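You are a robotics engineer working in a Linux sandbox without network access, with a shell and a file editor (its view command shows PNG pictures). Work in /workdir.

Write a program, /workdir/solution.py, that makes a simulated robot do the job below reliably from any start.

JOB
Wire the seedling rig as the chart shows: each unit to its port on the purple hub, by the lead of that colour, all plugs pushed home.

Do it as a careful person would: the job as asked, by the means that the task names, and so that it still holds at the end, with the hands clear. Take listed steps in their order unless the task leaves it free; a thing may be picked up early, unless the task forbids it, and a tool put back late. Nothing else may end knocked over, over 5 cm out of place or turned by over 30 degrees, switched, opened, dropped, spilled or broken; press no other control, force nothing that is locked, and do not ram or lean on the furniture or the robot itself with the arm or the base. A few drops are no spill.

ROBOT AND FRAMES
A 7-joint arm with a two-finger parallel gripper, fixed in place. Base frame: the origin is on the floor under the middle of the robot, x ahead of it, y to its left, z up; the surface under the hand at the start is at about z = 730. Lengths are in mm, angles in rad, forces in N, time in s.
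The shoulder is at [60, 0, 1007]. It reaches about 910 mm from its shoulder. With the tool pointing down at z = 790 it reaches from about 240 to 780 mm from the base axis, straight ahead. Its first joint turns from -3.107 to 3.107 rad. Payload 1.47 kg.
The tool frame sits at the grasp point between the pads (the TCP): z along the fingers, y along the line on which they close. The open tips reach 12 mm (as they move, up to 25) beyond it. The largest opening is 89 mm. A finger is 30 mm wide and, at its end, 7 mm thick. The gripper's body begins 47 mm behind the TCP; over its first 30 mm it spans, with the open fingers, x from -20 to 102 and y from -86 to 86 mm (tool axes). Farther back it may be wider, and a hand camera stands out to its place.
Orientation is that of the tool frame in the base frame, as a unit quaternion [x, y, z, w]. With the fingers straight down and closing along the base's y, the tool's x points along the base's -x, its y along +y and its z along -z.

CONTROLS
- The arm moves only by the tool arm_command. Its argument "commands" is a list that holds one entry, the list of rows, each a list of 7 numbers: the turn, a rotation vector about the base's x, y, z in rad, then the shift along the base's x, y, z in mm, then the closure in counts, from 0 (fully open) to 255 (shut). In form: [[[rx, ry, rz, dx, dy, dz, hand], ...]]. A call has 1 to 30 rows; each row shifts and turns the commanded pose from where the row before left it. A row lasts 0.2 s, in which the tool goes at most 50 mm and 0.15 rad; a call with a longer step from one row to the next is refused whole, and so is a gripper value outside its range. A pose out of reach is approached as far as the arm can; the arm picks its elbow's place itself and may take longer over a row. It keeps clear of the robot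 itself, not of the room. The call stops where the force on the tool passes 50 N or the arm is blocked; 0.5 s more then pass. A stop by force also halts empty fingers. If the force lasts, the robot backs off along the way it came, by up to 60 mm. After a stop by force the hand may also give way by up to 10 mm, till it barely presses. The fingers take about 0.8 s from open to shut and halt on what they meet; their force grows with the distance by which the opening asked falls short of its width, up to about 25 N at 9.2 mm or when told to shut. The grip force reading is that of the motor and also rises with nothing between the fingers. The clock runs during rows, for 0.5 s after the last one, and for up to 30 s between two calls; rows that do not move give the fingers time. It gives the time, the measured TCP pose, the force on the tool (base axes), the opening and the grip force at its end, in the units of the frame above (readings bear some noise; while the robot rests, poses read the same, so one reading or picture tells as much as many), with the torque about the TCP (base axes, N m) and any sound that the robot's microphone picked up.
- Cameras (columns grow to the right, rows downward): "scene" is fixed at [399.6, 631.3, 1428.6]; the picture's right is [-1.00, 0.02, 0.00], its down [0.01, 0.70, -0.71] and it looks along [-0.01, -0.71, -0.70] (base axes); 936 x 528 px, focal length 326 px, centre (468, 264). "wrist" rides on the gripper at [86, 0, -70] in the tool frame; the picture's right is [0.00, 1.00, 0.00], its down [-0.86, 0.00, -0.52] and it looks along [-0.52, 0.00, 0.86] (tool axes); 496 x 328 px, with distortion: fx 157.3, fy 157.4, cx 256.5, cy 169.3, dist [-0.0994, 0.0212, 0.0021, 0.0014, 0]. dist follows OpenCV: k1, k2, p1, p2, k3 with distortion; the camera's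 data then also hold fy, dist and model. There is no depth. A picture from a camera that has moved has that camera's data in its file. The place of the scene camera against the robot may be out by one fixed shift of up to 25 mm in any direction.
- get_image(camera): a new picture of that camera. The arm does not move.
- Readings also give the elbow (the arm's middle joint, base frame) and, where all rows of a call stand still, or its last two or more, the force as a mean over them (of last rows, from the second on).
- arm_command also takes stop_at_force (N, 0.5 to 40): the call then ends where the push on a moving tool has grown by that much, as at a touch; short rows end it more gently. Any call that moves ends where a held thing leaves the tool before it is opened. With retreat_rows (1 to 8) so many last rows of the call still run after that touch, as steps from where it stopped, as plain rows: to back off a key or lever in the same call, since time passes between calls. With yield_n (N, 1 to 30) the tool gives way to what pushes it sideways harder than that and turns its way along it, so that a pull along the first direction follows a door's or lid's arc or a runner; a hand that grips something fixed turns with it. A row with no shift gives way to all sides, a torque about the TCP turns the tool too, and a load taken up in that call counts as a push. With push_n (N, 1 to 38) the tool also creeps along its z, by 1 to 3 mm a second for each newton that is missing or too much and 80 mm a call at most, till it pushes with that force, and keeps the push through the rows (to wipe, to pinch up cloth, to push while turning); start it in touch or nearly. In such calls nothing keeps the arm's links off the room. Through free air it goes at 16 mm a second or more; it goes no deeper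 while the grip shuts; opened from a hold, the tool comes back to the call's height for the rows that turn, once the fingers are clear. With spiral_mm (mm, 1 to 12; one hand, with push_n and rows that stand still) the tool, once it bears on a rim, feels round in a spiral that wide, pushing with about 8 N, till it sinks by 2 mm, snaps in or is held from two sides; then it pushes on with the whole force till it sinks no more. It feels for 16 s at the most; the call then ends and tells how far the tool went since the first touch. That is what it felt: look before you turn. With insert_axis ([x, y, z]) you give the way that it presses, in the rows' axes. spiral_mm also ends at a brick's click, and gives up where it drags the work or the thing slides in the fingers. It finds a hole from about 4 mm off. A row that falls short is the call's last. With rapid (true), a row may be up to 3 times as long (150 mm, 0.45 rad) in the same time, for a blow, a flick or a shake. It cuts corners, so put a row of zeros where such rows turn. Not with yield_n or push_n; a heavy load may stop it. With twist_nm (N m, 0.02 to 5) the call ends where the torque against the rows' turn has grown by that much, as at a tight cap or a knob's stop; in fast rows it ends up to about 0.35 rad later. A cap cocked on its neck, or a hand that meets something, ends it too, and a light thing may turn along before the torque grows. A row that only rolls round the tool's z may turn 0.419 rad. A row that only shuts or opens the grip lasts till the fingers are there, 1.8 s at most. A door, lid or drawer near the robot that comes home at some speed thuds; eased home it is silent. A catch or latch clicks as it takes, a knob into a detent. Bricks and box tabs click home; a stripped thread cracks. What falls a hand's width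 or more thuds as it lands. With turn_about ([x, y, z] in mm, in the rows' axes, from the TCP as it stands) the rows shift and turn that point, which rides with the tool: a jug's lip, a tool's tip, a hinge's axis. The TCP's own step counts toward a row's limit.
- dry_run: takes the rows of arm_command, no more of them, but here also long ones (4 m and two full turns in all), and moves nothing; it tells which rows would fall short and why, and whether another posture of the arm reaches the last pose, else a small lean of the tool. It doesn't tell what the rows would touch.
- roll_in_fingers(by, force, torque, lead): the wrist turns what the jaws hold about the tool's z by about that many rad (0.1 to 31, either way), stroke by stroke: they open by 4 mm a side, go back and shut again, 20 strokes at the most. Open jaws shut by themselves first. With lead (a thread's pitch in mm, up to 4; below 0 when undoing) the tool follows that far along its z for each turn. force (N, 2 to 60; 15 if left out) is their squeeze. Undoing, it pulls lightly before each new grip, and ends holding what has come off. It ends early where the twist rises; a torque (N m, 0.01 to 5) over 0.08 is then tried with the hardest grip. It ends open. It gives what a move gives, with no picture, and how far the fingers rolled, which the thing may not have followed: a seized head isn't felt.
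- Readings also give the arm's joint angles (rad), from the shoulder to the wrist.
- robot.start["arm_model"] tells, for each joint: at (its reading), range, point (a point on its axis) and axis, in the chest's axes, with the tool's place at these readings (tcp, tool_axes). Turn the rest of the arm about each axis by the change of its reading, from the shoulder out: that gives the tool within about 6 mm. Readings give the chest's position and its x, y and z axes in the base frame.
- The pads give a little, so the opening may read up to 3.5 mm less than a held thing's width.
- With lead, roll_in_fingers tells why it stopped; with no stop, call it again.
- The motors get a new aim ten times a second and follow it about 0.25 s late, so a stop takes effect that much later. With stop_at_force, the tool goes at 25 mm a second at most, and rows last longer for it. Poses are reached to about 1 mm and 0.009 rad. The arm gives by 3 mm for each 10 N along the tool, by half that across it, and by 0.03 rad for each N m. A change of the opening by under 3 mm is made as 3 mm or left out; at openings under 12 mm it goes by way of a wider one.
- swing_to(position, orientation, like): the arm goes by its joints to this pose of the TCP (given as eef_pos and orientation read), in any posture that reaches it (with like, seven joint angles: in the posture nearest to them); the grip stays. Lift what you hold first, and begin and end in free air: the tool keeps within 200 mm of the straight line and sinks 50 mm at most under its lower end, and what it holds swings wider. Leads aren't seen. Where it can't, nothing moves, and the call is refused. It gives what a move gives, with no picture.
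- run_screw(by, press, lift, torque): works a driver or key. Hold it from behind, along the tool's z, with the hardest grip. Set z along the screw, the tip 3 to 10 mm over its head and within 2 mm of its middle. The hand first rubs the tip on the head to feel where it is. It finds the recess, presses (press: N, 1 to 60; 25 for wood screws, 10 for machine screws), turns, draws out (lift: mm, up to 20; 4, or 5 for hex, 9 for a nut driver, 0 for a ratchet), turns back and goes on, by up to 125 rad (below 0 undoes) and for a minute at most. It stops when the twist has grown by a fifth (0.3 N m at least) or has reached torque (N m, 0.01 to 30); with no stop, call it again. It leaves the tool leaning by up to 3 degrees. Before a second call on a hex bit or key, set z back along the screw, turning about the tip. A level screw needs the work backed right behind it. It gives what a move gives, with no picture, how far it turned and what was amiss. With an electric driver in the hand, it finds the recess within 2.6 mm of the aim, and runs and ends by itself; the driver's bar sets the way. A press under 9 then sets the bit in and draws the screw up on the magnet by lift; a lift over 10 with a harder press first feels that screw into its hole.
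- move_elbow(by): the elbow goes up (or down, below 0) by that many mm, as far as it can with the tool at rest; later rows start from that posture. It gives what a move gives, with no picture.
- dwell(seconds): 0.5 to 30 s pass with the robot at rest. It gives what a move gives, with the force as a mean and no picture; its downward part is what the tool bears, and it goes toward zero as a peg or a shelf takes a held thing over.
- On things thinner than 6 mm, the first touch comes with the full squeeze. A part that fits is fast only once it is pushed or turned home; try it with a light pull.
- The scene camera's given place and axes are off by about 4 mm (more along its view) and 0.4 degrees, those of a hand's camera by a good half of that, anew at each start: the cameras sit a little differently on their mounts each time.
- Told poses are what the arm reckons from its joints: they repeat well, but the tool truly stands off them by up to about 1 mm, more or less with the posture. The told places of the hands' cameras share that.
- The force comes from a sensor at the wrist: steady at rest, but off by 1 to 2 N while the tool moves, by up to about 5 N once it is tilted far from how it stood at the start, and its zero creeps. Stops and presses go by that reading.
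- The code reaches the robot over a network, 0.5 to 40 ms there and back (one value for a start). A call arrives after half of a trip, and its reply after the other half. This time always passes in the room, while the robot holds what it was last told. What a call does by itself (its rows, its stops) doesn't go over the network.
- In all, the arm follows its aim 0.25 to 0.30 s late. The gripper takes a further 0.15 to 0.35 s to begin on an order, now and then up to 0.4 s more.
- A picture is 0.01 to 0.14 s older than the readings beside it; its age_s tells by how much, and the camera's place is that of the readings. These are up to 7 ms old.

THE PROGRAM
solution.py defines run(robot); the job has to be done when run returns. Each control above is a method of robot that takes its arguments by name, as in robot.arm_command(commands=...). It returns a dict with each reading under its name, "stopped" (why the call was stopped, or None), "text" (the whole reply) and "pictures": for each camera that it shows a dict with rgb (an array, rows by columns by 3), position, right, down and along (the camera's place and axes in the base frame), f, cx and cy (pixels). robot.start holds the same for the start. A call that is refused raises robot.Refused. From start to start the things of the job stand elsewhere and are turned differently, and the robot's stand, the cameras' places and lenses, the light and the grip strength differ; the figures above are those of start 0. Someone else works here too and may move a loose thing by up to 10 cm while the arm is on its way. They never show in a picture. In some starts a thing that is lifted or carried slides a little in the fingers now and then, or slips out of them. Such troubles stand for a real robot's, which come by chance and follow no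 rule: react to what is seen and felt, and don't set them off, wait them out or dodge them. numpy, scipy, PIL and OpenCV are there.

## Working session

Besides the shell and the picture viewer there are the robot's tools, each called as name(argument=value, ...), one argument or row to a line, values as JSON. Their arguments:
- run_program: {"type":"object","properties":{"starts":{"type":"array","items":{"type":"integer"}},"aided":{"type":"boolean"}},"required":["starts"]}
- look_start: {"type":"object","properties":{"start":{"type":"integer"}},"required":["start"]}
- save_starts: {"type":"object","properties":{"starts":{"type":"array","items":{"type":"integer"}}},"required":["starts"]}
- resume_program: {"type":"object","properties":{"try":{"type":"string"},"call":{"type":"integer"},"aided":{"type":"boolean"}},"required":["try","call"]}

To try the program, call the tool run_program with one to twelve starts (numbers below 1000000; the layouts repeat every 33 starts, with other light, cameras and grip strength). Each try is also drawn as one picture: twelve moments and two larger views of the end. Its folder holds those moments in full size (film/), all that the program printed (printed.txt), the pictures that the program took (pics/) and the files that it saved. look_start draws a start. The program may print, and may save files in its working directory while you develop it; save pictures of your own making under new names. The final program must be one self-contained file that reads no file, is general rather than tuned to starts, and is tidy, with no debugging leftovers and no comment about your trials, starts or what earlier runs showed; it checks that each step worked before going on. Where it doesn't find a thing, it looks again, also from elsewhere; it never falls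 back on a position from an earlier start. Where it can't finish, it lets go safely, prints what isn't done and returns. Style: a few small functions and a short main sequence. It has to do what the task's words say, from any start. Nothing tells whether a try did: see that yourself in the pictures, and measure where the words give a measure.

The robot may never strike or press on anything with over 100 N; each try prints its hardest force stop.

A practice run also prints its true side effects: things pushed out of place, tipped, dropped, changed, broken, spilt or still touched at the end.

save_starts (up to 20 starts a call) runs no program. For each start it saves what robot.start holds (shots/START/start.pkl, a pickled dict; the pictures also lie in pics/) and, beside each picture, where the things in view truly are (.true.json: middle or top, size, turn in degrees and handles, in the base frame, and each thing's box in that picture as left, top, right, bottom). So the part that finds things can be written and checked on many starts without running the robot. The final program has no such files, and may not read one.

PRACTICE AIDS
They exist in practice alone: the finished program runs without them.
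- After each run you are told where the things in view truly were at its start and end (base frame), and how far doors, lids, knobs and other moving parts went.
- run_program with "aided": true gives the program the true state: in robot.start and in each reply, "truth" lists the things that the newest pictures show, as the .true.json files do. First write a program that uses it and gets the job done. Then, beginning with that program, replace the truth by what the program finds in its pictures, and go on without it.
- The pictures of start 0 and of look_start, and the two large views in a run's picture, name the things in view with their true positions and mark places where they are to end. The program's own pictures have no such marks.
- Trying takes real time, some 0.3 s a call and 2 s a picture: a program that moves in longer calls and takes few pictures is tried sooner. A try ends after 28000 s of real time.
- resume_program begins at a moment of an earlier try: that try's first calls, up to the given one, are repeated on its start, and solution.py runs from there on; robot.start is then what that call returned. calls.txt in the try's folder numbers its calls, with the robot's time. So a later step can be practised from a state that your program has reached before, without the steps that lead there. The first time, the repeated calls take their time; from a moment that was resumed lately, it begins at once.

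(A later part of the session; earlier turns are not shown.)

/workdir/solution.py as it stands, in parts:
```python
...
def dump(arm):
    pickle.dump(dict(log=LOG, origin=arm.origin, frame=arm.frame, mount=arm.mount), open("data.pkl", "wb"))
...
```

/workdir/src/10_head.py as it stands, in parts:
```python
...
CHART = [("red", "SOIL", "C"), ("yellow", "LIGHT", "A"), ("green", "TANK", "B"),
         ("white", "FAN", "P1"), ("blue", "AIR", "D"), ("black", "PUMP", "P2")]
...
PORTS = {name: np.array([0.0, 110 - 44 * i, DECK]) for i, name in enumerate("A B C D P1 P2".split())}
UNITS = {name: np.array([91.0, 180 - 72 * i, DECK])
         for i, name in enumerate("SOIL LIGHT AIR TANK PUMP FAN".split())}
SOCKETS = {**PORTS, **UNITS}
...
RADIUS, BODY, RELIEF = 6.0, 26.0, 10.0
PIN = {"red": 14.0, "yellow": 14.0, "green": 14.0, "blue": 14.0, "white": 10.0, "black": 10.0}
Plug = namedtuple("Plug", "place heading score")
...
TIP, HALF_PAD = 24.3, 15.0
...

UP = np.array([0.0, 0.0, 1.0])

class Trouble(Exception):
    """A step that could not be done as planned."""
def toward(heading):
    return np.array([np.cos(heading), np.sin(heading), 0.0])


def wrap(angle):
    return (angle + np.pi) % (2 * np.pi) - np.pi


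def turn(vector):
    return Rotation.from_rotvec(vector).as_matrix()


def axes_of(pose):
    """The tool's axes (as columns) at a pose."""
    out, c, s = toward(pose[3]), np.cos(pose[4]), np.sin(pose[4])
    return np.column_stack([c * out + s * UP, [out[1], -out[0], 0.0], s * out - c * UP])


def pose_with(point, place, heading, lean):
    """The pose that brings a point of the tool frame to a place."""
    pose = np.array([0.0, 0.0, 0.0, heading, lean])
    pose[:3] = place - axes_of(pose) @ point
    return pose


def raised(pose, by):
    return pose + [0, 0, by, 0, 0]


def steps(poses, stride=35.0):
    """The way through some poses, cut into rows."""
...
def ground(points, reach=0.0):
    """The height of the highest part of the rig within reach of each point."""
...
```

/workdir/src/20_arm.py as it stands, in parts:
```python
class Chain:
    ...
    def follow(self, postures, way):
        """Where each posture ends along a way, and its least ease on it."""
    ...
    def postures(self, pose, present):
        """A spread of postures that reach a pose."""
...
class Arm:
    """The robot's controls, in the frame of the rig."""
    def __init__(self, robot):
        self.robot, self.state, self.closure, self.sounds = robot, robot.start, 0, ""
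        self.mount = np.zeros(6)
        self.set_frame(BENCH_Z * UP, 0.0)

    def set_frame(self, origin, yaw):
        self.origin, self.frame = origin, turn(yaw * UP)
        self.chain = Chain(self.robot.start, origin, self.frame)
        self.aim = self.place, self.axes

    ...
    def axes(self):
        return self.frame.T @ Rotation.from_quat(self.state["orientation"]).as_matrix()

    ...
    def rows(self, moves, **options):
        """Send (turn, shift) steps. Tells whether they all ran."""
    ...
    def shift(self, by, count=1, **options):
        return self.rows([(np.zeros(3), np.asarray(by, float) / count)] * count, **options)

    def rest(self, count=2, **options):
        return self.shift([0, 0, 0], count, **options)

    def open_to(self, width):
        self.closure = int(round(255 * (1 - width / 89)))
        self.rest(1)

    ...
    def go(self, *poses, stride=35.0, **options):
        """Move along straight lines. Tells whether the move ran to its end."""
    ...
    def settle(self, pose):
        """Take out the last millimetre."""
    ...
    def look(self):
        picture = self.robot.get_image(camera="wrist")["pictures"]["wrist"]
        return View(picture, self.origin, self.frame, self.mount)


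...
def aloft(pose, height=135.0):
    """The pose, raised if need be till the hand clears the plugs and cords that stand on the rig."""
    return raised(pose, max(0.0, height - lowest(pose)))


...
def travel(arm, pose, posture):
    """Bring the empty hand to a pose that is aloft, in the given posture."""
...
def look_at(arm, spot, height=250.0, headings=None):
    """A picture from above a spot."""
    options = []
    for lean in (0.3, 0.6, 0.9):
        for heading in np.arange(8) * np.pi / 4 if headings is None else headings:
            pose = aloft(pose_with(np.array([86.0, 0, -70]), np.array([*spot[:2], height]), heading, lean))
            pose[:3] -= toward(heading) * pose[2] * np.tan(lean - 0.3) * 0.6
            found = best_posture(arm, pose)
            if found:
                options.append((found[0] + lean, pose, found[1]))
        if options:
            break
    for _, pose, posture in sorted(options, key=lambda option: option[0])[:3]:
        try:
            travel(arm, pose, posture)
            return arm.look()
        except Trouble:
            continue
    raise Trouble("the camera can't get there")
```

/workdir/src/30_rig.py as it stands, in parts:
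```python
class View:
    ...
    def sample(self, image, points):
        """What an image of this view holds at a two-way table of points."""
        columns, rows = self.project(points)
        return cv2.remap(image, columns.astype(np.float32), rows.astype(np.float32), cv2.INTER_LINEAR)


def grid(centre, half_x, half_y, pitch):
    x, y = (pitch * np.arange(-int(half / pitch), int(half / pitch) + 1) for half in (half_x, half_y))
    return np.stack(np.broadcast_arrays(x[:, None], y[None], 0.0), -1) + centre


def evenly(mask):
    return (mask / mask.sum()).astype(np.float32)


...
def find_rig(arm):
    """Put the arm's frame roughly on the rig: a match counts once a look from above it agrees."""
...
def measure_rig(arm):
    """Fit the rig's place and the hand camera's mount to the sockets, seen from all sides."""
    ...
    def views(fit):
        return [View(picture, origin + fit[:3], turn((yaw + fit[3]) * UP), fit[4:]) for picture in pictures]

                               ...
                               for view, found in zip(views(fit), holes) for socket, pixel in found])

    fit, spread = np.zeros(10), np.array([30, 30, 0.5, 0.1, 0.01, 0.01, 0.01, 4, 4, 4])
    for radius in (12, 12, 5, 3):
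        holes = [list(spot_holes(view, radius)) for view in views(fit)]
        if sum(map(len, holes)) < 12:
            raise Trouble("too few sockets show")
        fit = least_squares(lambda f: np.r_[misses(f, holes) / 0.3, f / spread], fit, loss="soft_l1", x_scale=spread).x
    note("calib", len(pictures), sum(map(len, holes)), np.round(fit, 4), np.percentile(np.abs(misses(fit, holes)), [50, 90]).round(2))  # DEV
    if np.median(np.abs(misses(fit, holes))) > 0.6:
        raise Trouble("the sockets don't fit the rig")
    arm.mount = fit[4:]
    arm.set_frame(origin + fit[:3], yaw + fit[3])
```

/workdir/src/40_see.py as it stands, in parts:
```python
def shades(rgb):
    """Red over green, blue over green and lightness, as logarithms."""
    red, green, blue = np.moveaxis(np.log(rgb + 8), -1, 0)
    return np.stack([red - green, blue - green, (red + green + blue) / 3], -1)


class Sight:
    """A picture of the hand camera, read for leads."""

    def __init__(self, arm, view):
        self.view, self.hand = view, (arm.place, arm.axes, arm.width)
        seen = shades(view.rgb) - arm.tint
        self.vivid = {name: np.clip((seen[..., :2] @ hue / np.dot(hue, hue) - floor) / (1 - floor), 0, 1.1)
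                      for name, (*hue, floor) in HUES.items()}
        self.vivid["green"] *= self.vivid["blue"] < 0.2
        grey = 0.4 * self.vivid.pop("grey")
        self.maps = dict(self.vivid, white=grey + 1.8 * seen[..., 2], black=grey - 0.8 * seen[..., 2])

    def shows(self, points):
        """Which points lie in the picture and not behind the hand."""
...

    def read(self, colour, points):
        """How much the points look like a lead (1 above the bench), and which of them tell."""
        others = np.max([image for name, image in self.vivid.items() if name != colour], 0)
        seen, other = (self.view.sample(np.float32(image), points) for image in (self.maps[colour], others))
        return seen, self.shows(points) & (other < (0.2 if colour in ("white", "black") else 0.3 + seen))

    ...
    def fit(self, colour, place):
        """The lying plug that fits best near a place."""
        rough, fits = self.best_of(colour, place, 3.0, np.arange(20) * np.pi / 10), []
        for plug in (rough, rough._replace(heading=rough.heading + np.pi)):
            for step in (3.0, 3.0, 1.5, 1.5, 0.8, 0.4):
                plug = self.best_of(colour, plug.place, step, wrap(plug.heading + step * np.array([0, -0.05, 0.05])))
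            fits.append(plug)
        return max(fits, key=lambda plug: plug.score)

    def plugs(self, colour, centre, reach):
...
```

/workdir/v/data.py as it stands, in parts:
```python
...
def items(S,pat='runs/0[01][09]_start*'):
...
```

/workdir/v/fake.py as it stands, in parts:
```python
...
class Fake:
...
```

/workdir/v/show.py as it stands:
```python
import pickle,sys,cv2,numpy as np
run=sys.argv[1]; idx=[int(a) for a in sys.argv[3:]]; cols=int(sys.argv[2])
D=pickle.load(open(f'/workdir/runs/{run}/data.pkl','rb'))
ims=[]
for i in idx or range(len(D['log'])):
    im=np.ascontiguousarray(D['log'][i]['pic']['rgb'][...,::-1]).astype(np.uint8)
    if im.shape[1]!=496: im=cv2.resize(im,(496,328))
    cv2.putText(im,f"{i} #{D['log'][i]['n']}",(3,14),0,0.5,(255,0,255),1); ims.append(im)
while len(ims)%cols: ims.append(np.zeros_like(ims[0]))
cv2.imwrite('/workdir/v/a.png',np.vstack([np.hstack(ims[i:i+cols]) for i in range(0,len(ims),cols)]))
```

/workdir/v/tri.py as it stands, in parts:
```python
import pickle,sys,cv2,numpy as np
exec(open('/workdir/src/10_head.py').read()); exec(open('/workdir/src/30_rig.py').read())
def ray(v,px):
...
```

View /workdir/v/a.png

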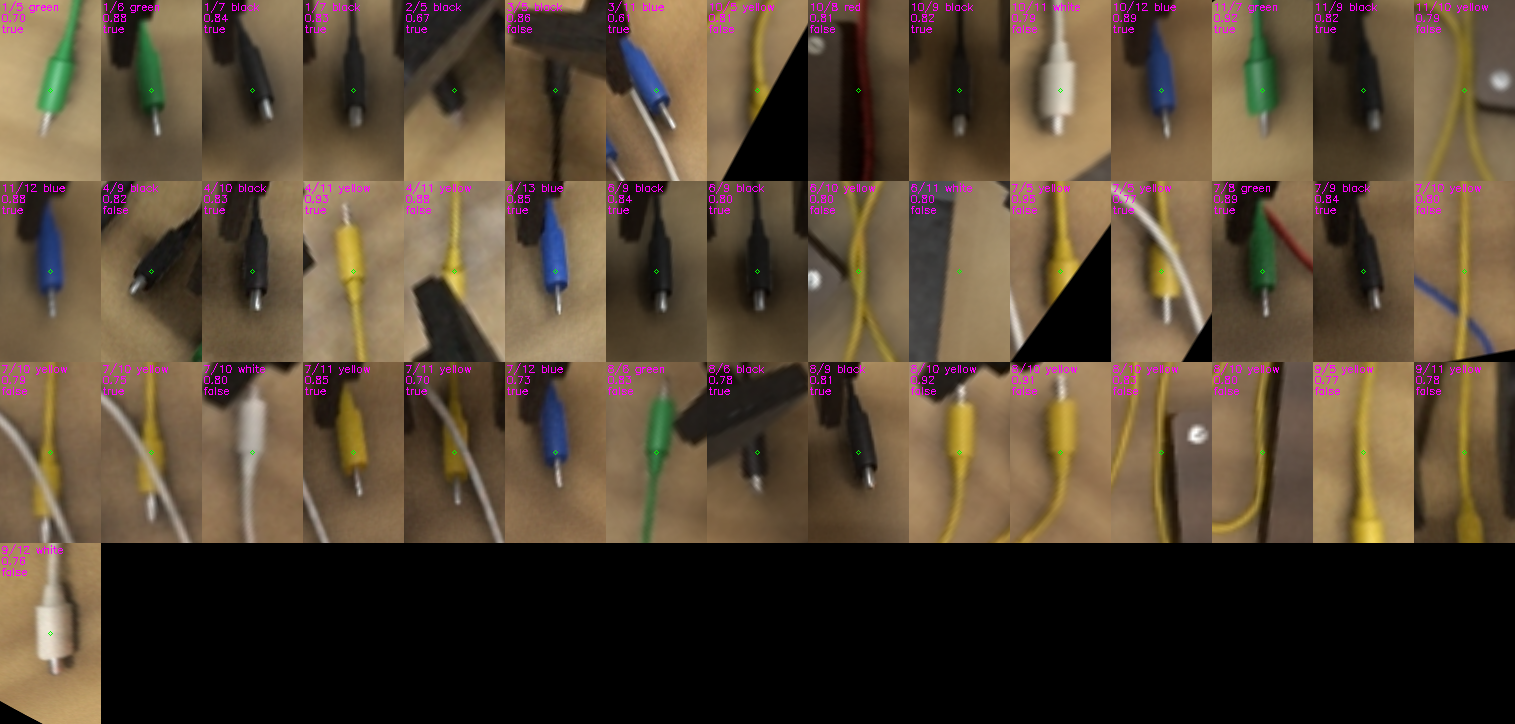

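```bash
cd /workdir
python - <<'E'
s=open('/workdir/src/40_see.py').read()
s=s.replace('''    def __init__(self, arm, view):
        self.view, self.hand = view, (arm.place, arm.axes, arm.width)
        seen = shades(view.rgb) - arm.tint
''','''    def __init__(self, arm, view):
        self.view, self.hand = view, (arm.place, arm.axes, arm.width)
        seen = shades(view.rgb) - arm.tint
        around = cv2.medianBlur(np.uint8(np.clip(128 + 50 * seen, 0, 255)), 23) / 50 - 128 / 50
        self.clutter = np.float32(np.clip(np.linalg.norm((seen - around) * (1, 1, 0.6), axis=2) / 0.12 - 1, 0, 1))
''')
s=s.replace('''    def read(self''','''    def mess(self, place, heading, ahead, aside):
        """How much (0 to 1) of some strips of bench about a place is covered, or can't be seen."""
        points = np.array([[place + a * toward(heading) + b * toward(heading + np.pi / 2) for a in ahead] for b in aside])
        points[..., 2] -= 3
        return np.where(self.shows(points), self.view.sample(self.clutter, points), 0.1).mean()

    def read(self''')
s=s.replace('''        return max(fits, key=lambda plug: plug.score)
''','''        plug = max(fits, key=lambda plug: plug.score)
        spine = plug.place + np.linspace(-30, 20, 11)[None, :, None] * toward(plug.heading)
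        return plug._replace(score=plug.score * (0.5 + 0.5 * self.shows(spine).mean()))
''')
open('/workdir/src/40_see.py','w').write(s)
s=open('/workdir/src/20_arm.py').read()
s=s.replace('''            pose = aloft(pose_with(np.array([86.0, 0, -70]), np.array([*spot[:2], height]), heading, lean))
            pose[:3] -= toward(heading) * pose[2] * np.tan(lean - 0.3) * 0.6
''','''            eye = np.array([*spot[:2], height]) - toward(heading) * height * np.tan(lean - 0.2) * 0.8
            pose = aloft(pose_with(np.array([86.0, 0, -70]), eye, heading, lean))
''').replace("for lean in (0.3, 0.6, 0.9):","for lean in (0.2, 0.5, 0.8):")
s=s.replace("self.mount = np.zeros(6)\n","self.mount, self.tint = np.zeros(6), np.zeros(3)\n")
open('/workdir/src/20_arm.py','w').write(s)
s=open('/workdir/src/30_rig.py').read()
s=s.replace('''    arm.mount = fit[4:]
''','''    bench = views(fit)[0].sample(pictures[0]["rgb"], grid([-90, 0, 0], 25, 250, 4))
    arm.mount, arm.tint = fit[4:], np.median(shades(np.float32(bench[bench.any(2)])), 0)
''')
s=s.replace('''note("calib", len(pictures), sum(map(len, holes)), np.round(fit, 4), ''','''note("calib", len(pictures), sum(map(len, holes)), np.round(fit, 4).tolist(), ''')
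s=s.replace('''def evenly(mask):''','''def shades(rgb):
    """Red over green, blue over green and lightness, as logarithms."""
    red, green, blue = np.moveaxis(np.log(rgb + 8), -1, 0)
    return np.stack([red - green, blue - green, (red + green + blue) / 3], -1)


def evenly(mask):''')
open('/workdir/src/30_rig.py','w').write(s)
s=open('/workdir/src/40_see.py').read()
s=s[s.index('class Sight'):]
open('/workdir/src/40_see.py','w').write(s)
s=open('/workdir/src/10_head.py').read()
s=s.replace('''UP = np.array''','''# The lean for taking a plug that is to be pushed in, how far behind its middle it is then held,
# and the opening with which the fingers come and go.
TAKE, BEHIND, OPEN = np.radians(60), 9.5, 24.0

UP = np.array''')
open('/workdir/src/10_head.py','w').write(s)
E
cat > src/50_plan.py <<'E'
Plan = namedtuple("Plan", "plug posture pick way")


def hold_point(lean):
    """The middle of the line along which the pads hold a plug that was taken from the bench."""
    corner, above = np.array([-HALF_PAD, 0, TIP]), RADIUS - 1.3
    ahead, _, up = axes_of([0, 0, 0, 0, lean])
    return corner + above * up + min(HALF_PAD, above / np.tan(2 * lean + 1e-6)) * ahead


def pin_point(colour):
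    """Where the tip of the pin is, in the tool frame, once a plug is taken to be pushed in."""
    return hold_point(TAKE) + (BEHIND + BODY / 2 + PIN[colour]) * axes_of([0, 0, 0, 0, TAKE])[0]


def taking(plug, heading, lean):
    """The pose in which the fingers are about a lying plug."""
    return pose_with(hold_point(lean), plug.place - (lean == TAKE) * BEHIND * toward(plug.heading), heading, lean)


def lifted(pick, goal):
    """The way up from a pick. It starts toward the goal, so that a taut cord gets slack."""
    high = aloft(pick)
    high[:2] += 0.35 * (goal - pick)[:2]
    return [raised(pick, 15), high]


def best_plan(arm, plug, pick, ways):
    """The cheapest of some (cost, poses) ways that the arm can follow from a pick, or None."""
    chain, best = arm.chain, (np.inf, None)
    starts = chain.postures(aloft(pick), arm.posture)
    picks, ease = chain.follow(starts, steps([aloft(pick), pick]))
    starts, picks, ease = starts[ease > 0.1], picks[ease > 0.1], ease[ease > 0.1]
    for extra, way in ways if len(starts) else ():
        least = np.minimum(ease, chain.follow(picks, steps([pick, *way]))[1])
        cost = extra + 0.3 * np.abs(starts[:, 2]) + 4 * np.maximum(0.35 - least, 0) + np.where(least > 0.1, 0, np.inf)
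        if cost.min() < best[0]:
            best = cost.min(), Plan(plug, starts[cost.argmin()], pick, way)
    return best[1]


def plan_plugging(arm, colour, plug, name, seated):
    """How to take a plug where it lies and bring it upright into a socket, or None."""
    pick, socket, ways = taking(plug, plug.heading, TAKE), SOCKETS[name], []
    pads = pick[:3] + grid([0, 0, 0], 25, 20, 5) @ turn(plug.heading * UP).T
    if plug.place[2] > RADIUS + 1 or ground(pads, 3).any():
        return None
    side = socket[1] if name in PORTS else np.clip(1.7 * socket[1], -230, 230) * (abs(socket[1]) > 50)
    for skew in (0.3, 0.45, 0.6) if name in UNITS else (0.3, 0.6, 0.85):
        for heading in np.pi * np.array([-3, -1, 1, 3]) + [[skew], [-skew]]:
            for heading in heading[np.abs(heading - plug.heading) < 4.2]:
                home = pose_with(pin_point(colour), socket - PIN[colour] * UP, heading, TAKE - np.pi / 2)
                via = aloft(np.array([-90, side, 0, heading, 0]))
                camera = home[:3] + 120 * toward(heading)
                crowd = sum(np.linalg.norm((SOCKETS[other] - camera)[:2]) < 25 for other in seated)
                ways.append((0.3 * abs(heading - plug.heading) + crowd, [*lifted(pick, via), via, aloft(home), home]))
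    return best_plan(arm, plug, pick, ways)


def free_places(sight, plug, name, anchor):
    """Places on the bench to lay a plug for its socket, best first. Anchor is where its cord is fast."""
    places = []
    for x, y, heading in itertools.product(range(-160, -90, 20), range(-380, 381, 20), (-1.9, -1.57, -1.2, 1.2, 1.57, 1.9)):
        place = np.array([x, y, RADIUS])
        trail = (plug.place if anchor is None else anchor) - place
        if np.linalg.norm(place - SOCKETS[name]) > 380 or anchor is not None and np.linalg.norm(trail) > 300:
            continue
        cost = (40 * sight.mess(place, heading, range(-45, 36, 5), range(-24, 25, 4))
                + np.linalg.norm(place - plug.place) / 300 + abs(x + 125) / 80
                + 0.6 * toward(heading) @ trail / (np.linalg.norm(trail) + 30))
        places.append((cost, Plug(place, heading, 1.0)))
    return [place for _, place in sorted(places, key=lambda entry: entry[0])]


def plan_laying(arm, plug, goal):
    """How to take a plug from above and lay it down as the goal lies, or None."""
    for lean, flip in itertools.product((0.0, 0.35, 0.7), (np.pi, 0.0)):
        pick, ways = taking(plug, plug.heading + flip, lean), []
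        short = wrap(goal.heading - plug.heading)
        for by in (short, short - 2 * np.pi * np.sign(short))[:1 + (abs(short) > 2.2)]:
            down = taking(goal, pick[3] + by, lean)
            ways.append((abs(by), [*lifted(pick, down), aloft(down), down]))
        plan = best_plan(arm, plug, pick, ways)
        if plan:
            return plan
    return None
E
cat > src/60_work.py <<'E'
def let_go(arm, by=35.0):
    """Open the fingers and draw them back along themselves."""
    arm.open_to(OPEN)
    arm.shift(-by * arm.axes[:, 2], 3)
    arm.go(aloft(arm.pose))


def take(arm, colour, plan):
    """Take a lying plug as planned, after a last look from close by."""
    arm.open_to(OPEN)
    travel(arm, aloft(plan.pick), plan.posture)
    arm.go(raised(plan.pick, 50))
    plug = Sight(arm, arm.look()).fit(colour, plan.plug.place)
    turned = wrap(plug.heading - plan.plug.heading)
    note("close look", fmt(plug), "planned", fmt(plan.plug), truth_near(arm, colour, plug.place))  # DEV
    if plug.score < 0.7 or abs(turned) > 0.25:
        raise Trouble("the plug doesn't lie where it did")
    pick = taking(plug, plan.pick[3] + turned, plan.pick[4])
    arm.go(raised(pick, 15))
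    arm.settle(raised(pick, 15))
    arm.rest()
    arm.rows([(np.zeros(3), -by * UP) for by in [3] * 3 + [1] * 10], stop_at_force=3)
    note("touch", np.round(arm.pose - pick, 2).tolist())  # DEV
    if arm.place[2] > pick[2] + 1.2:
        raise Trouble("something lies under the fingers")
    arm.shift([*(pick[:3] - arm.place)[:2], 1.5])
    arm.open_to(0)
    note("grip", arm.width, np.round(arm.pose - pick, 2).tolist())  # DEV
    if abs(arm.width - 2 * RADIUS) > 1.5:
        raise Trouble("the fingers did not shut on the plug alone")


def carry(arm, *poses):
    if not arm.go(*poses, stride=25) or arm.width < RADIUS:
        raise Trouble("the plug was lost or caught on the way")


def lay_down(arm, way):
    """Carry the held plug along a way and set it down at its end."""
    carry(arm, *way[:-1], raised(way[-1], 14))
    arm.shift([0, 0, -14], 7, stop_at_force=3)
    let_go(arm)


def find_hole(arm, home, depth):
    """Tap about the socket with the pin until it sinks in. Returns the force reading without load."""
    rim = raised(home, depth)
    arm.settle(raised(rim, 5))
    arm.rest(3)
    zero = arm.force
    taps = [np.zeros(3)] + [gap * toward(home[3] + a * 2 * np.pi / count)
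                            for gap, count in ((1.8, 6), (3.5, 12)) for a in range(count)]
    for tap in taps:
        arm.shift([*(rim[:3] + tap - arm.place)[:2], 0])
        arm.shift((rim[2] - 5 - arm.place[2]) * UP, 10, stop_at_force=3)
        note("tap", np.round(tap, 1).tolist(), np.round(arm.pose - rim, 2).tolist(), np.round(arm.force - zero, 1).tolist())  # DEV
        if arm.place[2] < rim[2] - 2:
            return zero
        arm.shift(2.5 * UP)
    raise Trouble("the pin did not find the hole")


def push_home(arm, zero, floor):
    """Push down in small steps, giving way sideways. Tells whether the plug snapped in."""
    heard = len(arm.sounds)
    for _ in range(45):
        load = arm.force - zero
        note("push", np.round(arm.pose, 2).tolist(), np.round(load, 1).tolist(), "left", round(arm.place[2] - floor, 1))  # DEV
        if "snap" in arm.sounds[heard:] or load[2] > 18 or arm.place[2] < floor - 6:
            break
        arm.shift([*np.clip(0.2 * load[:2], -0.8, 0.8), -1.2 if np.linalg.norm(load[:2]) < 2 else -0.4])
    for _ in range(4):
        load = arm.force - zero
        if np.linalg.norm(load) > 2:
            arm.shift(load * (0.2, 0.2, 0.35))
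    return "snap" in arm.sounds[heard:]


def plug_in(arm, colour, way):
    """Carry the held plug along a way and push it home at its end."""
    home = way[-1]
    carry(arm, *way[:2])
    arm.look()  # DEV
    carry(arm, *way[2:-1])
    arm.look()  # DEV
    carry(arm, raised(home, PIN[colour] + 5))
    arm.look()  # DEV
    note("hover", truth_near(arm, colour, arm.place), "tip", np.round(arm.place + arm.axes @ pin_point(colour), 1).tolist())  # DEV
    zero = find_hole(arm, home, PIN[colour])
    snapped = push_home(arm, zero, home[2])
    let_go(arm)
    if not snapped:
        raise Trouble("the plug did not snap in")


class Job:
    """What is plugged in so far, and where the loose plugs were last seen."""

    TOUR = [(-80, 300), (-80, -300), (-90, 0), (-60, 470), (-60, -450), (60, 320), (60, -320), (-100, 160), (-100, -160)]

    def __init__(self, arm):
        self.arm, self.seated, self.hints = arm, {}, {colour: [] for colour in PIN}

    def survey(self):
        for spot in self.TOUR[:2]:
            sight = Sight(self.arm, look_at(self.arm, spot, 270, (0, 0.4, -0.4)))
            for colour in PIN:
                self.hints[colour] += [plug.place for plug in sight.plugs(colour, np.array([*spot, 0]), 250) if plug.score > 0.8][:1]

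    def search(self, colour):
        """A sight and the loose plugs of a lead in it."""
        for spot in self.hints[colour] + self.TOUR:
            sight = Sight(self.arm, look_at(self.arm, spot, 250, (0, 0.5, -0.5)))
            plugs = [plug for plug in sight.plugs(colour, np.array([*spot[:2], 0]), 200) if plug.score > 0.82][:2]
            note("search", colour, np.round(spot[:2]).tolist(), [fmt(plug) for plug in plugs])  # DEV
            if plugs:
                self.hints[colour] = [plug.place for plug in plugs]
                return sight, plugs
        raise Trouble("no loose plug was found")

    def connect(self, colour, name):
        """Put a plug of a lead into a socket."""
        arm = self.arm
        anchor = next((SOCKETS[other] for other, lead in self.seated.items() if lead == colour), None)
        for _ in range(3):
            sight, plugs = self.search(colour)
            mess = [sight.mess(plug.place, plug.heading, range(-22, 12, 3), (-20, -16, -12, 12, 16, 20)) for plug in plugs]
            note("mess", np.round(mess, 2).tolist())  # DEV
            plugs = [plugs[i] for i in np.argsort(mess) if mess[i] < min(mess) + 0.03]
            for plug in plugs:
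                plan = plan_plugging(arm, colour, plug, name, self.seated)
                if plan:
                    note("PLUG", colour, name, fmt(plug), "heading", round(plan.way[-1][3], 2))  # DEV
                    take(arm, colour, plan)
                    others = [place for place in self.hints[colour] if place is not plug.place]
                    self.hints[colour] = [dragged(place, SOCKETS[name]) for place in others + [plug.place]]
                    plug_in(arm, colour, plan.way)
                    self.seated[name] = colour
                    return
            plug = plugs[0]
            middle = np.array([-110, 0.6 * plug.place[1] + 0.3 * SOCKETS[name][1], 0])
            sight = Sight(arm, look_at(arm, middle, 300, (0, 0.3, -0.3)))
            for goal in free_places(sight, plug, name, anchor)[:40]:
                plan = plan_plugging(arm, colour, goal, name, self.seated) and plan_laying(arm, plug, goal)
                if plan:
                    note("LAY", colour, fmt(plug), "to", fmt(goal), "lean", plan.pick[4])  # DEV
                    take(arm, colour, plan)
                    self.hints[colour] = [goal.place, plug.place]
                    lay_down(arm, plan.way)
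                    break
            else:
                raise Trouble("no place was found to lay the plug")
        raise Trouble("the plug would not lie right")


def dragged(place, socket):
    """About where a plug ends when the other end of its cord goes to a socket."""
    off = place - socket
    return socket + off * min(1.0, 360 / np.linalg.norm(off))


def run(robot):
    arm = Arm(robot)
    arm.open_to(OPEN)
    find_rig(arm)
    measure_rig(arm)
    job = Job(arm)
    job.survey()
    for _ in range(2):
        for colour, unit, port in CHART:
            try:
                for name in (port, unit):
                    if name not in job.seated:
                        job.connect(colour, name)
            except Trouble as trouble:
                note("TROUBLE", colour, trouble)  # DEV
                let_go(arm, 10)
    print("Not done:", [name for name in SOCKETS if name not in job.seated])
E
cat > src/dev.py <<'E'
import pickle, time, traceback
LOG = []
T0 = time.time()
def note(*a):
    with open("log.txt", "a") as f:
        print(*a, file=f)
def fmt(p):
    return f"({p.place[0]:.1f},{p.place[1]:.1f},{p.place[2]:.0f} h{p.heading:.2f} s{p.score:.2f})"
class Spy:
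    def __init__(s, robot):
        s.r = robot; s.start = robot.start; s.Refused = robot.Refused; s.n = 0; s.truth = robot.start.get("truth"); s.last = robot.start
    def __getattr__(s, name):
        def call(**k):
            s.n += 1
            try:
                r = getattr(s.r, name)(**k)
            except s.Refused as e:
                note(f"  #{s.n} {name} REFUSED", e); raise
            s.truth = r.get("truth", s.truth)
            if name == "get_image":
                LOG.append(dict(n=s.n, cam=k["camera"], pic=r["pictures"][k["camera"]], truth=r.get("truth"), state={a: b for a, b in s.last.items() if a not in ("pictures", "truth")}))
                note(f"  #{s.n} pic {k['camera']} {len(LOG)-1}")
            elif name != "dry_run":
                s.last = r
                opts = {a: b for a, b in k.items() if a not in ("commands", "position", "orientation", "like")}
                note(f"  #{s.n} {name[:5]}", len(k["commands"][0]) if "commands" in k else "", opts or "", "t", r["clock"], "real", round(time.time() - T0), r["eef_pos"], "F", r.get("mean force", r["ft_force"]), "w", r["grip_width"], "q", [round(v, 2) for v in r["joint angles"]], r.get("heard", ""), (r["stopped"] or "")[:110])
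                if r.get("heard") or (r["stopped"] and "stop_at_force" not in k): note(f"EVENT #{s.n}", r.get("heard", ""), (r["stopped"] or "")[:160])
            return r
        return call
def truth_near(arm, colour, place):
    out = []
    for t in arm.robot.truth or []:
        if t["name"] == colour + " plug":
            c = (np.array(t["centre"]) - arm.origin) @ arm.frame
            out.append((np.linalg.norm(c - place), f"true({c[0]:.1f},{c[1]:.1f},{c[2]:.1f} h{wrap(np.radians(t.get('yaw', 0) + 90) - arm.chain.yaw):.2f} tilt{t.get('tilt')})"))
    return min(out)[1] if out and min(out)[0] < 70 else ""
ARMS = []
_init = Arm.__init__
def _new(self, robot):
    _init(self, robot); ARMS.append(self)
Arm.__init__ = _new
_run = run
def run(robot):
    spy = Spy(robot)
    try:
        _run(spy)
    except Exception:
        note(traceback.format_exc()); print("EXC")
    arm = ARMS[0]
    try:
        for y, h in ((0, 0.0), (0, 0.0)):
            look_at(arm, (-20, 0), 300, (0, .3, -.3)); break
    except Exception:
        pass
    pickle.dump(dict(log=LOG, origin=arm.origin, frame=arm.frame, mount=arm.mount, tint=arm.tint), open("data.pkl", "wb"))
E
cat > b.sh <<'E'
#!/bin/bash
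cd /workdir; python - <<'P'
import glob
parts=[open(f).read().strip('\n') for f in sorted(glob.glob('src/[0-9]*.py'))]
open('solution.py','w').write('\n\n\n'.join(parts+[open('src/dev.py').read()]))
final='\n'.join(l for l in '\n\n\n'.join(parts).split('\n') if not l.endswith('# DEV'))+'\n'
open('final.py','w').write(final)
P
python -m py_compile solution.py final.py; python -m pyflakes final.py 2>/dev/null; wc -l final.py
E
chmod +x b.sh; ./b.sh
cat > v/t9.py <<'E'
import sys,time,json; sys.path.insert(0,'v')
from fake import *
S=load(); hubs=pickle.load(open('v/hubs.pkl','rb'))
class Si:
    def mess(s,*a): return 0
for st in map(int,sys.argv[1:]):
    arm=S.Arm(Fake(S,st)); arm.set_frame(hubs[st][0]-[0,0,40],hubs[st][1])
    T=json.load(open(f'shots/{st}/pics/000_scene.true.json'))['things']
    out=[];t=time.time()
    for col,unit,port in S.CHART:
        P=[]
        for x in T:
            if x['name']==col+' plug':
                h=np.radians(x['yaw']+90)-arm.chain.yaw
                if np.cos(h)>0: h+=np.pi
                P.append(S.Plug(((np.array(x['centre'])-arm.origin)@arm.frame)*[1,1,0]+[0,0,6],S.wrap(h),1))
        for p,name,anchor in zip(P,(port,unit),(None,S.SOCKETS[port])):
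            if anchor is not None: p=p._replace(place=S.dragged(p.place,anchor)*[1,1,0]+[0,0,6])
            if S.plan_plugging(arm,col,p,name,{}): out.append('D'); continue
            for k,goal in enumerate(S.free_places(Si(),p,name,anchor)[:40]):
                plan=S.plan_plugging(arm,col,goal,name,{}) and S.plan_laying(arm,p,goal)
                if plan: out.append(f'{k}:{plan.pick[4]}'); break
            else: out.append('FAIL '+col+str(p.place.round()))
    print(st,arm.chain.shoulder.round(),*out,round(time.time()-t))
E
python v/t9.py 0 1 2 3 4 5 6 7
```

```text
832 final.py
0 [-389.    6.  277.] 4:0.0 3:0.0 16:0.0 1:0.0 D D D 1:0.0 8:0.0 2:0.0 6
1 [-556.  -92.  277.] 0:0.0 4:0.0 2:0.0 1:0.0 0:0.0 3:0.0 1:0.0 1:0.0 1:0.0 1:0.0 3
2 [-460.  -84.  277.] D 3:0.0 0:0.0 5:0.0 0:0.0 D 0:0.0 2:0.0 1:0.35 1:0.0 3
3 [-510.   14.  277.] 1:0.0 3:0.0 0:0.0 1:0.0 D D 7:0.0 1:0.0 0:0.0 1:0.0 3
4 [-457.   84.  277.] 0:0.0 D 0:0.0 1:0.0 0:0.0 2:0.0 4:0.0 1:0.0 0:0.0 7:0.0 4
5 [-456.   12.  277.] 0:0.0 3:0.0 0:0.0 1:0.0 0:0.0 2:0.0 D 1:0.0 D 1:0.0 3
6 [-558.  -89.  277.] 0:0.0 4:0.0 0:0.0 1:0.0 7:0.35 2:0.0 3:0.0 1:0.0 2:0.0 1:0.0 3
7 [-462.   63.  277.] 0:0.0 D 0:0.0 1:0.0 0:0.0 2:0.0 10:0.0 1:0.0 0:0.0 5:0.0 4
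```

run_program(
  starts=[0,1],
  aided=true,
)

```text
start 0: the program ran to its end; ended at 1076 s after 786 calls; force stops 0; side effects: none; picture: runs/011_start0/film.png
truly, at the start (base frame, mm): red lead middle [614.0, 285.0, 732.0]; red plug middle [492.0, 302.0, 736.0], turned 91.0 degrees; red plug middle [493.0, 264.0, 736.0], turned 91.0 degrees; yellow lead middle [408.0, -264.0, 732.0]; yellow plug middle [344.0, -162.0, 736.0], turned 74.0 degrees; yellow plug middle [333.0, -198.0, 736.0], turned 74.0 degrees; blue lead middle [468.0, -472.0, 732.0]; blue plug middle [346.0, -454.0, 736.0], turned 91.0 degrees; blue plug middle [346.0, -492.0, 736.0], turned 91.0 degrees; green lead middle [428.0, 344.0, 732.0]; green plug middle [313.0, 386.0, 736.0], turned 77.0 degrees; green plug middle [304.0, 349.0, 736.0], turned 77.0 degrees; black lead middle [592.0, 491.0, 732.0]; black plug middle [477.0, 450.0, 736.0], turned 119.0 degrees; black plug middle [496.0, 417.0, 736.0], turned 119.0 degrees; white lead middle [485.0, -392.0, 732.0]
truly, at the end (base frame, mm): red lead middle [518.0, 124.0, 794.0]; red plug middle [452.0, 85.0, 776.0], turned 135.0 degrees; red plug middle [454.0, 8.0, 782.0], turned 120.0 degrees; yellow lead middle [415.0, -235.0, 737.0]; yellow plug middle [331.0, -145.0, 736.0], turned 93.0 degrees; yellow plug middle [310.0, -256.0, 736.0], turned 131.0 degrees; blue lead middle [449.0, -134.0, 775.0]; blue plug middle [453.0, -37.0, 782.0], turned 109.0 degrees; blue plug middle [294.0, -197.0, 736.0], turned 118.0 degrees; green lead middle [497.0, 37.0, 800.0]; green plug middle [544.0, -51.0, 781.0], turned 19.0 degrees; green plug middle [453.0, 51.0, 782.0], turned 41.0 degrees; black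 lead middle [496.0, -149.0, 797.0]; black plug middle [453.0, -125.0, 784.0], turned 136.0 degrees; black plug middle [550.0, -119.0, 779.0], turned -120.0 degrees; white lead middle [558.0, -103.0, 814.0]
Not done: ['A', 'SOIL', 'LIGHT', 'AIR', 'PUMP']

start 1: the program ran to its end; ended at 1053 s after 883 calls; force stops 0; side effects: none; picture: runs/011_start1/film.png
truly, at the start (base frame, mm): red lead middle [202.0, 557.0, 732.0]; red plug middle [186.0, 477.0, 736.0], turned 123.0 degrees; red plug middle [207.0, 446.0, 736.0], turned 123.0 degrees; yellow lead middle [535.0, 264.0, 738.0]; yellow plug middle [411.0, 278.0, 736.0], turned 102.0 degrees; yellow plug middle [419.0, 240.0, 736.0], turned 101.0 degrees; blue lead middle [689.0, 175.0, 732.0]; blue plug middle [634.0, 64.0, 736.0], turned 163.0 degrees; blue plug middle [671.0, 53.0, 736.0], turned 163.0 degrees; green lead middle [218.0, 610.0, 739.0]; green plug middle [123.0, 534.0, 736.0], turned 137.0 degrees; green plug middle [151.0, 509.0, 736.0], turned 137.0 degrees; black lead middle [112.0, 702.0, 732.0]; black plug middle [-9.0, 692.0, 736.0], turned 104.0 degrees; black plug middle [0.0, 656.0, 736.0], turned 104.0 degrees; white lead middle [589.0, 284.0, 732.0]
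truly, at the end (base frame, mm): red lead middle [336.0, 496.0, 789.0]; red plug middle [386.0, 467.0, 786.0], turned 156.0 degrees; red plug middle [391.0, 456.0, 786.0], turned 156.0 degrees; yellow lead middle [402.0, 426.0, 778.0]; yellow plug middle [324.0, 529.0, 781.0], turned 119.0 degrees; yellow plug middle [377.0, 257.0, 736.0], turned -177.0 degrees; blue lead middle [392.0, 448.0, 813.0]; blue plug middle [433.0, 554.0, 780.0], turned -96.0 degrees; blue plug middle [417.0, 436.0, 781.0], turned 91.0 degrees; green lead middle [382.0, 513.0, 801.0]; green plug middle [355.0, 498.0, 781.0], turned 98.0 degrees; green plug middle [491.0, 490.0, 781.0], turned -62.0 degrees; black lead middle [464.0, 434.0, 789.0]; black plug middle [548.0, 440.0, 776.0], turned -1.0 degrees; black plug middle [479.0, 374.0, 784.0], turned 97.0 degrees; white lead middle [589.0, 284.0, 732.0]
Not done: ['C', 'P1', 'SOIL', 'LIGHT', 'AIR', 'PUMP', 'FAN']
```

```bash
cd /workdir; grep real runs/011_start0/log.txt | tail -n 1 | cut -c1-80; grep -v '^  #' runs/011_start0/log.txt | grep -v '^push' | cut -c1-190 | head -120
```

```text
  #785 swing   t 1076.2 real 915 [362.4, -14.3, 943.8] F [-0.1, -0.4, -0.1] w 23
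calib 5 45 [-2.5985, -2.6516, -0.0363, -0.003, -0.0053, -0.0004, -0.0032, 2.3223, 2.1962, -1.226] [0.06 0.18]
search red [40.0, 279.0] ['(41.0,317.1,6 h-3.11 s0.98)', '(41.3,279.6,6 h-3.11 s0.98)']
mess [0.07999999821186066, 0.0]
LAY red (41.3,279.6,6 h-3.11 s0.98) to (-120.0,180.0,6 h-1.90 s1.00) lean 0.0
close look (40.2,278.9,6 h-3.11 s0.97) planned (41.3,279.6,6 h-3.11 s0.98) true(38.8,278.8,6.0 h-3.12 tilt90)
touch [0.36, 0.67, -0.26, 0.0, 0.0]
grip 12.0 [-0.04, -0.93, 0.94, 0.0, 0.0]
search red [-120.0, 180.0] ['(-119.2,182.0,6 h-2.42 s0.98)']
mess [0.0]
LAY red (-119.2,182.0,6 h-2.42 s0.98) to (-120.0,260.0,6 h1.57 s1.00) lean 0.0
close look (-119.6,181.6,6 h-2.44 s0.97) planned (-119.2,182.0,6 h-2.42 s0.98) true(-120.9,180.3,6.0 h-2.44 tilt88)
touch [-0.25, 0.39, -0.46, -0.01, -0.0]
grip 11.5 [0.55, 0.39, 1.24, -0.01, -0.0]
search red [-120.0, 260.0] ['(-119.3,259.4,6 h2.14 s0.97)']
mess [0.0]
LAY red (-119.3,259.4,6 h2.14 s0.97) to (-120.0,180.0,6 h-1.20 s1.00) lean 0.0
close look (-119.7,260.2,6 h2.14 s0.97) planned (-119.3,259.4,6 h2.14 s0.97) true(-121.2,260.3,6.0 h2.15 tilt90)
touch [-0.09, 0.09, -0.56, -6.28, 0.0]
grip 12.0 [-0.09, -0.01, 0.54, -6.28, 0.0]
TROUBLE red the plug would not lie right
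search yellow [-117.0, -184.0] ['(-116.1,-184.4,6 h2.85 s0.98)', '(-106.3,-148.4,6 h2.85 s0.97)']
mess [0.0, 0.0]
LAY yellow (-116.1,-184.4,6 h2.85 s0.98) to (-140.0,-240.0,6 h-1.90 s1.00) lean 0.0
close look (-118.0,-184.0,6 h2.88 s0.95) planned (-116.1,-184.4,6 h2.85 s0.98) true(-119.8,-183.7,6.0 h2.87 tilt90)
touch [-0.35, -0.11, -0.36, -6.28, -0.0]
grip 12.0 [0.65, -0.2, 0.64, -6.28, -0.0]
search yellow [-140.0, -240.0] ['(-140.1,-239.8,6 h-2.42 s0.98)', '(-118.1,-131.1,6 h-3.12 s0.96)']
mess [0.0, 0.0]
TROUBLE yellow no place was found to lay the plug
search green [-139.0, 399.0] ['(-147.8,362.4,6 h2.92 s0.95)', '(-139.7,399.2,6 h2.94 s0.95)']
mess [0.0, 0.0]
PLUG green B (-147.8,362.4,6 h2.92 s0.95) heading 2.29
close look (-148.2,362.4,6 h2.92 s0.97) planned (-147.8,362.4,6 h2.92 s0.95) true(-150.5,363.2,6.0 h2.92 tilt90)
touch [0.47, 0.79, -0.8, 0.0, 0.0]
grip 12.0 [-0.72, -0.22, 0.1, 0.0, 0.0]
hover true(-0.6,65.7,70.0 h2.29 tilt0) tip [-0.6, 66.3, 44.2]
tap [0.0, 0.0, 0.0] [-0.06, 0.25, -1.99, 0.0, -0.0] [0.2, -0.1, -0.2]
tap [-1.2, 1.4, 0.0] [-0.96, 0.75, -2.49, 0.0, 0.0] [-0.1, -0.1, -0.2]
EVENT #152 snap 
search green [-139.0, 397.0] ['(-92.3,292.6,6 h2.23 s0.96)']
mess [0.0]
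LAY green (-92.3,292.6,6 h2.23 s0.96) to (-140.0,260.0,6 h1.90 s1.00) lean 0.0
close look (-92.3,293.7,6 h2.24 s0.96) planned (-92.3,292.6,6 h2.23 s0.96) true(-94.3,294.4,6.0 h-0.90 tilt90)
touch [0.8, 0.24, -0.36, -6.28, -0.0]
grip 12.0 [-0.6, 0.13, 0.54, -6.29, -0.0]
search green [-140.0, 260.0] ['(-148.9,257.4,6 h1.90 s0.96)']
mess [0.0]
PLUG green TANK (-148.9,257.4,6 h1.90 s0.96) heading 2.54
close look (-149.3,256.7,6 h1.90 s0.98) planned (-148.9,257.4,6 h1.90 s0.96) true(-150.2,258.2,7.0 h1.82 tilt83)
touch [0.21, 0.23, -0.9, 0.0, 0.0]
grip 12.0 [-0.78, -0.57, 0.1, 0.0, 0.0]
hover true(88.7,-37.1,69.0 h1.91 tilt6) tip [89.9, -37.2, 44.6]
tap [0.0, 0.0, 0.0] [0.04, -0.17, -0.39, -0.0, 0.0] [0.0, 0.4, 0.5]
tap [-1.5, 1.0, 0.0] [-1.16, 0.73, -2.89, -0.0, 0.0] [-0.2, -0.6, 0.6]
EVENT #222 snap 
search white [-84.0, -341.0] ['(-83.3,-341.3,6 h2.99 s0.96)', '(-88.7,-379.3,6 h2.99 s0.94)']
mess [0.0, 0.0]
PLUG white P1 (-88.7,-379.3,6 h2.99 s0.94) heading 3.44
close look (-89.5,-379.3,6 h2.99 s0.83) planned (-88.7,-379.3,6 h2.99 s0.94) 
touch [0.15, -0.22, -0.8, -0.0, 0.0]
grip 12.0 [-0.15, 0.18, -0.0, -0.0, 0.0]
hover true(0.8,-66.3,70.0 h-2.86 tilt1) tip [0.2, -67.4, 45.4]
tap [0.0, 0.0, 0.0] [0.14, 0.43, -2.69, -6.28, -0.0] [-0.3, 0.3, 0.6]
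EVENT #264 snap 
search white [-83.0, -341.0] ['(-82.1,-298.1,6 h-2.16 s0.95)']
mess [0.0]
LAY white (-82.1,-298.1,6 h-2.16 s0.95) to (-120.0,-300.0,6 h-1.57 s1.00) lean 0.0
close look (-84.0,-301.5,6 h-2.14 s0.89) planned (-82.1,-298.1,6 h-2.16 s0.95) true(-82.5,-297.6,6.0 h1.00 tilt90)
touch [-0.2, 0.4, -0.46, 0.0, -0.0]
grip 12.0 [0.11, -0.2, 1.04, 0.0, -0.0]
search white [-120.0, -300.0] ['(-119.2,-295.2,6 h-2.01 s0.94)']
mess [0.0]
LAY white (-119.2,-295.2,6 h-2.01 s0.94) to (-100.0,-340.0,6 h-1.90 s1.00) lean 0.0
close look (-120.7,-297.5,6 h-2.01 s0.88) planned (-119.2,-295.2,6 h-2.01 s0.94) true(-119.5,-294.7,6.0 h1.12 tilt90)
touch [-0.01, 0.19, -0.46, -0.0, 0.0]
grip 11.5 [-0.01, -0.51, 0.44, -0.0, 0.0]
search white [-100.0, -340.0] ['(-98.5,-336.6,6 h-1.96 s0.95)']
mess [0.0]
PLUG white FAN (-98.5,-336.6,6 h-1.96 s0.95) heading -2.54
close look (-98.9,-337.7,6 h-1.96 s0.87) planned (-98.5,-336.6,6 h-1.96 s0.95) 
touch [0.54, 0.17, -1.0, -0.0, -0.0]
grip 12.0 [-0.56, 0.36, 0.6, 0.01, -0.0]
hover true(91.1,-180.1,69.0 h1.42 tilt1) tip [91.2, -180.3, 45.1]
tap [0.0, 0.0, 0.0] [0.35, -0.18, -3.09, 0.0, 0.0] [0.2, 0.0, 0.6]
EVENT #346 snap 
search blue [-104.0, -440.0] ['(-103.3,-478.0,6 h-3.12 s0.96)', '(-103.7,-440.0,6 h-3.12 s0.96)']
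mess [0.0, 0.0]
PLUG blue D (-103.7,-440.0,6 h-3.12 s0.96) heading -2.84
close look (-103.3,-440.0,6 h-3.12 s0.97) planned (-103.7,-440.0,6 h-3.12 s0.96) true(-106.1,-439.7,6.0 h-3.12 tilt90)
touch [0.29, 0.29, -0.9, -0.0, 0.0]
grip 12.0 [-0.61, 0.49, 0.1, -0.0, 0.0]
hover true(0.7,-21.3,70.0 h-2.81 tilt1) tip [0.5, -22.1, 44.6]
tap [0.0, 0.0, 0.0] [0.01, -0.17, -1.49, 0.0, -0.0] [0.3, -0.2, -0.1]
tap [-1.7, -0.5, 0.0] [-1.49, -1.07, -1.79, 0.0, -0.0] [0.9, -0.1, 0.4]
tap [-0.4, -1.8, 0.0] [-0.59, -0.97, -2.39, 0.0, -0.0] [-0.5, 0.1, 0.2]
EVENT #397 snap 
search blue [-79.0, -372.0] ['(-54.4,-285.7,6 h-2.01 s0.96)']
mess [0.0]
LAY blue (-54.4,-285.7,6 h-2.01 s0.96) to (-100.0,-280.0,6 h-1.57 s1.00) lean 0.0
close look (-55.5,-287.9,6 h-2.01 s0.95) planned (-54.4,-285.7,6 h-2.01 s0.96) true(-55.5,-288.5,7.0 h-1.50 tilt82)
touch [0.09, -0.24, -0.16, 0.0, 0.0]
grip 12.0 [-0.31, -0.14, 0.84, 0.0, 0.0]
search blue [-100.0, -280.0] ['(-99.6,-276.1,6 h-1.96 s0.94)']
mess [0.0]
LAY blue (-99.6,-276.1,6 h-1.96 s0.94) to (-160.0,-180.0,6 h-1.90 s1.00) lean 0.0
close look (-99.6,-278.0,6 h-1.94 s0.94) planned (-99.6,-276.1,6 h-1.96 s0.94) true(-100.6,-278.7,7.0 h-1.79 tilt85)
touch [0.43, 0.05, -0.56, -0.0, -0.0]
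grip 11.5 [-0.47, 0.35, 0.84, -0.0, -0.0]
search blue [-160.0, -180.0] ['(-158.9,-180.0,6 h-2.68 s0.94)']
mess [0.0]
LAY blue (-158.9,-180.0,6 h-2.68 s0.94) to (-100.0,-280.0,6 h-1.57 s1.00) lean 0.0
close look (-159.3,-180.4,6 h-2.68 s0.94) planned (-158.9,-180.0,6 h-2.68 s0.94) true(-160.9,-180.8,6.0 h-2.68 tilt90)
touch [-0.36, 0.17, -0.26, -0.0, 0.0]
grip 12.0 [-0.16, 0.07, 1.04, -0.0, 0.0]
TROUBLE blue the plug would not lie right
search black [23.0, 464.0] ['(40.5,432.1,6 h-2.64 s0.93)', '(22.8,465.3,6 h-2.66 s0.93)']
mess [0.0, 0.0]
TROUBLE black no place was found to lay the plug
search red [-120.0, 180.0] ['(-121.1,183.9,6 h-1.98 s0.97)']
mess [0.0]
```

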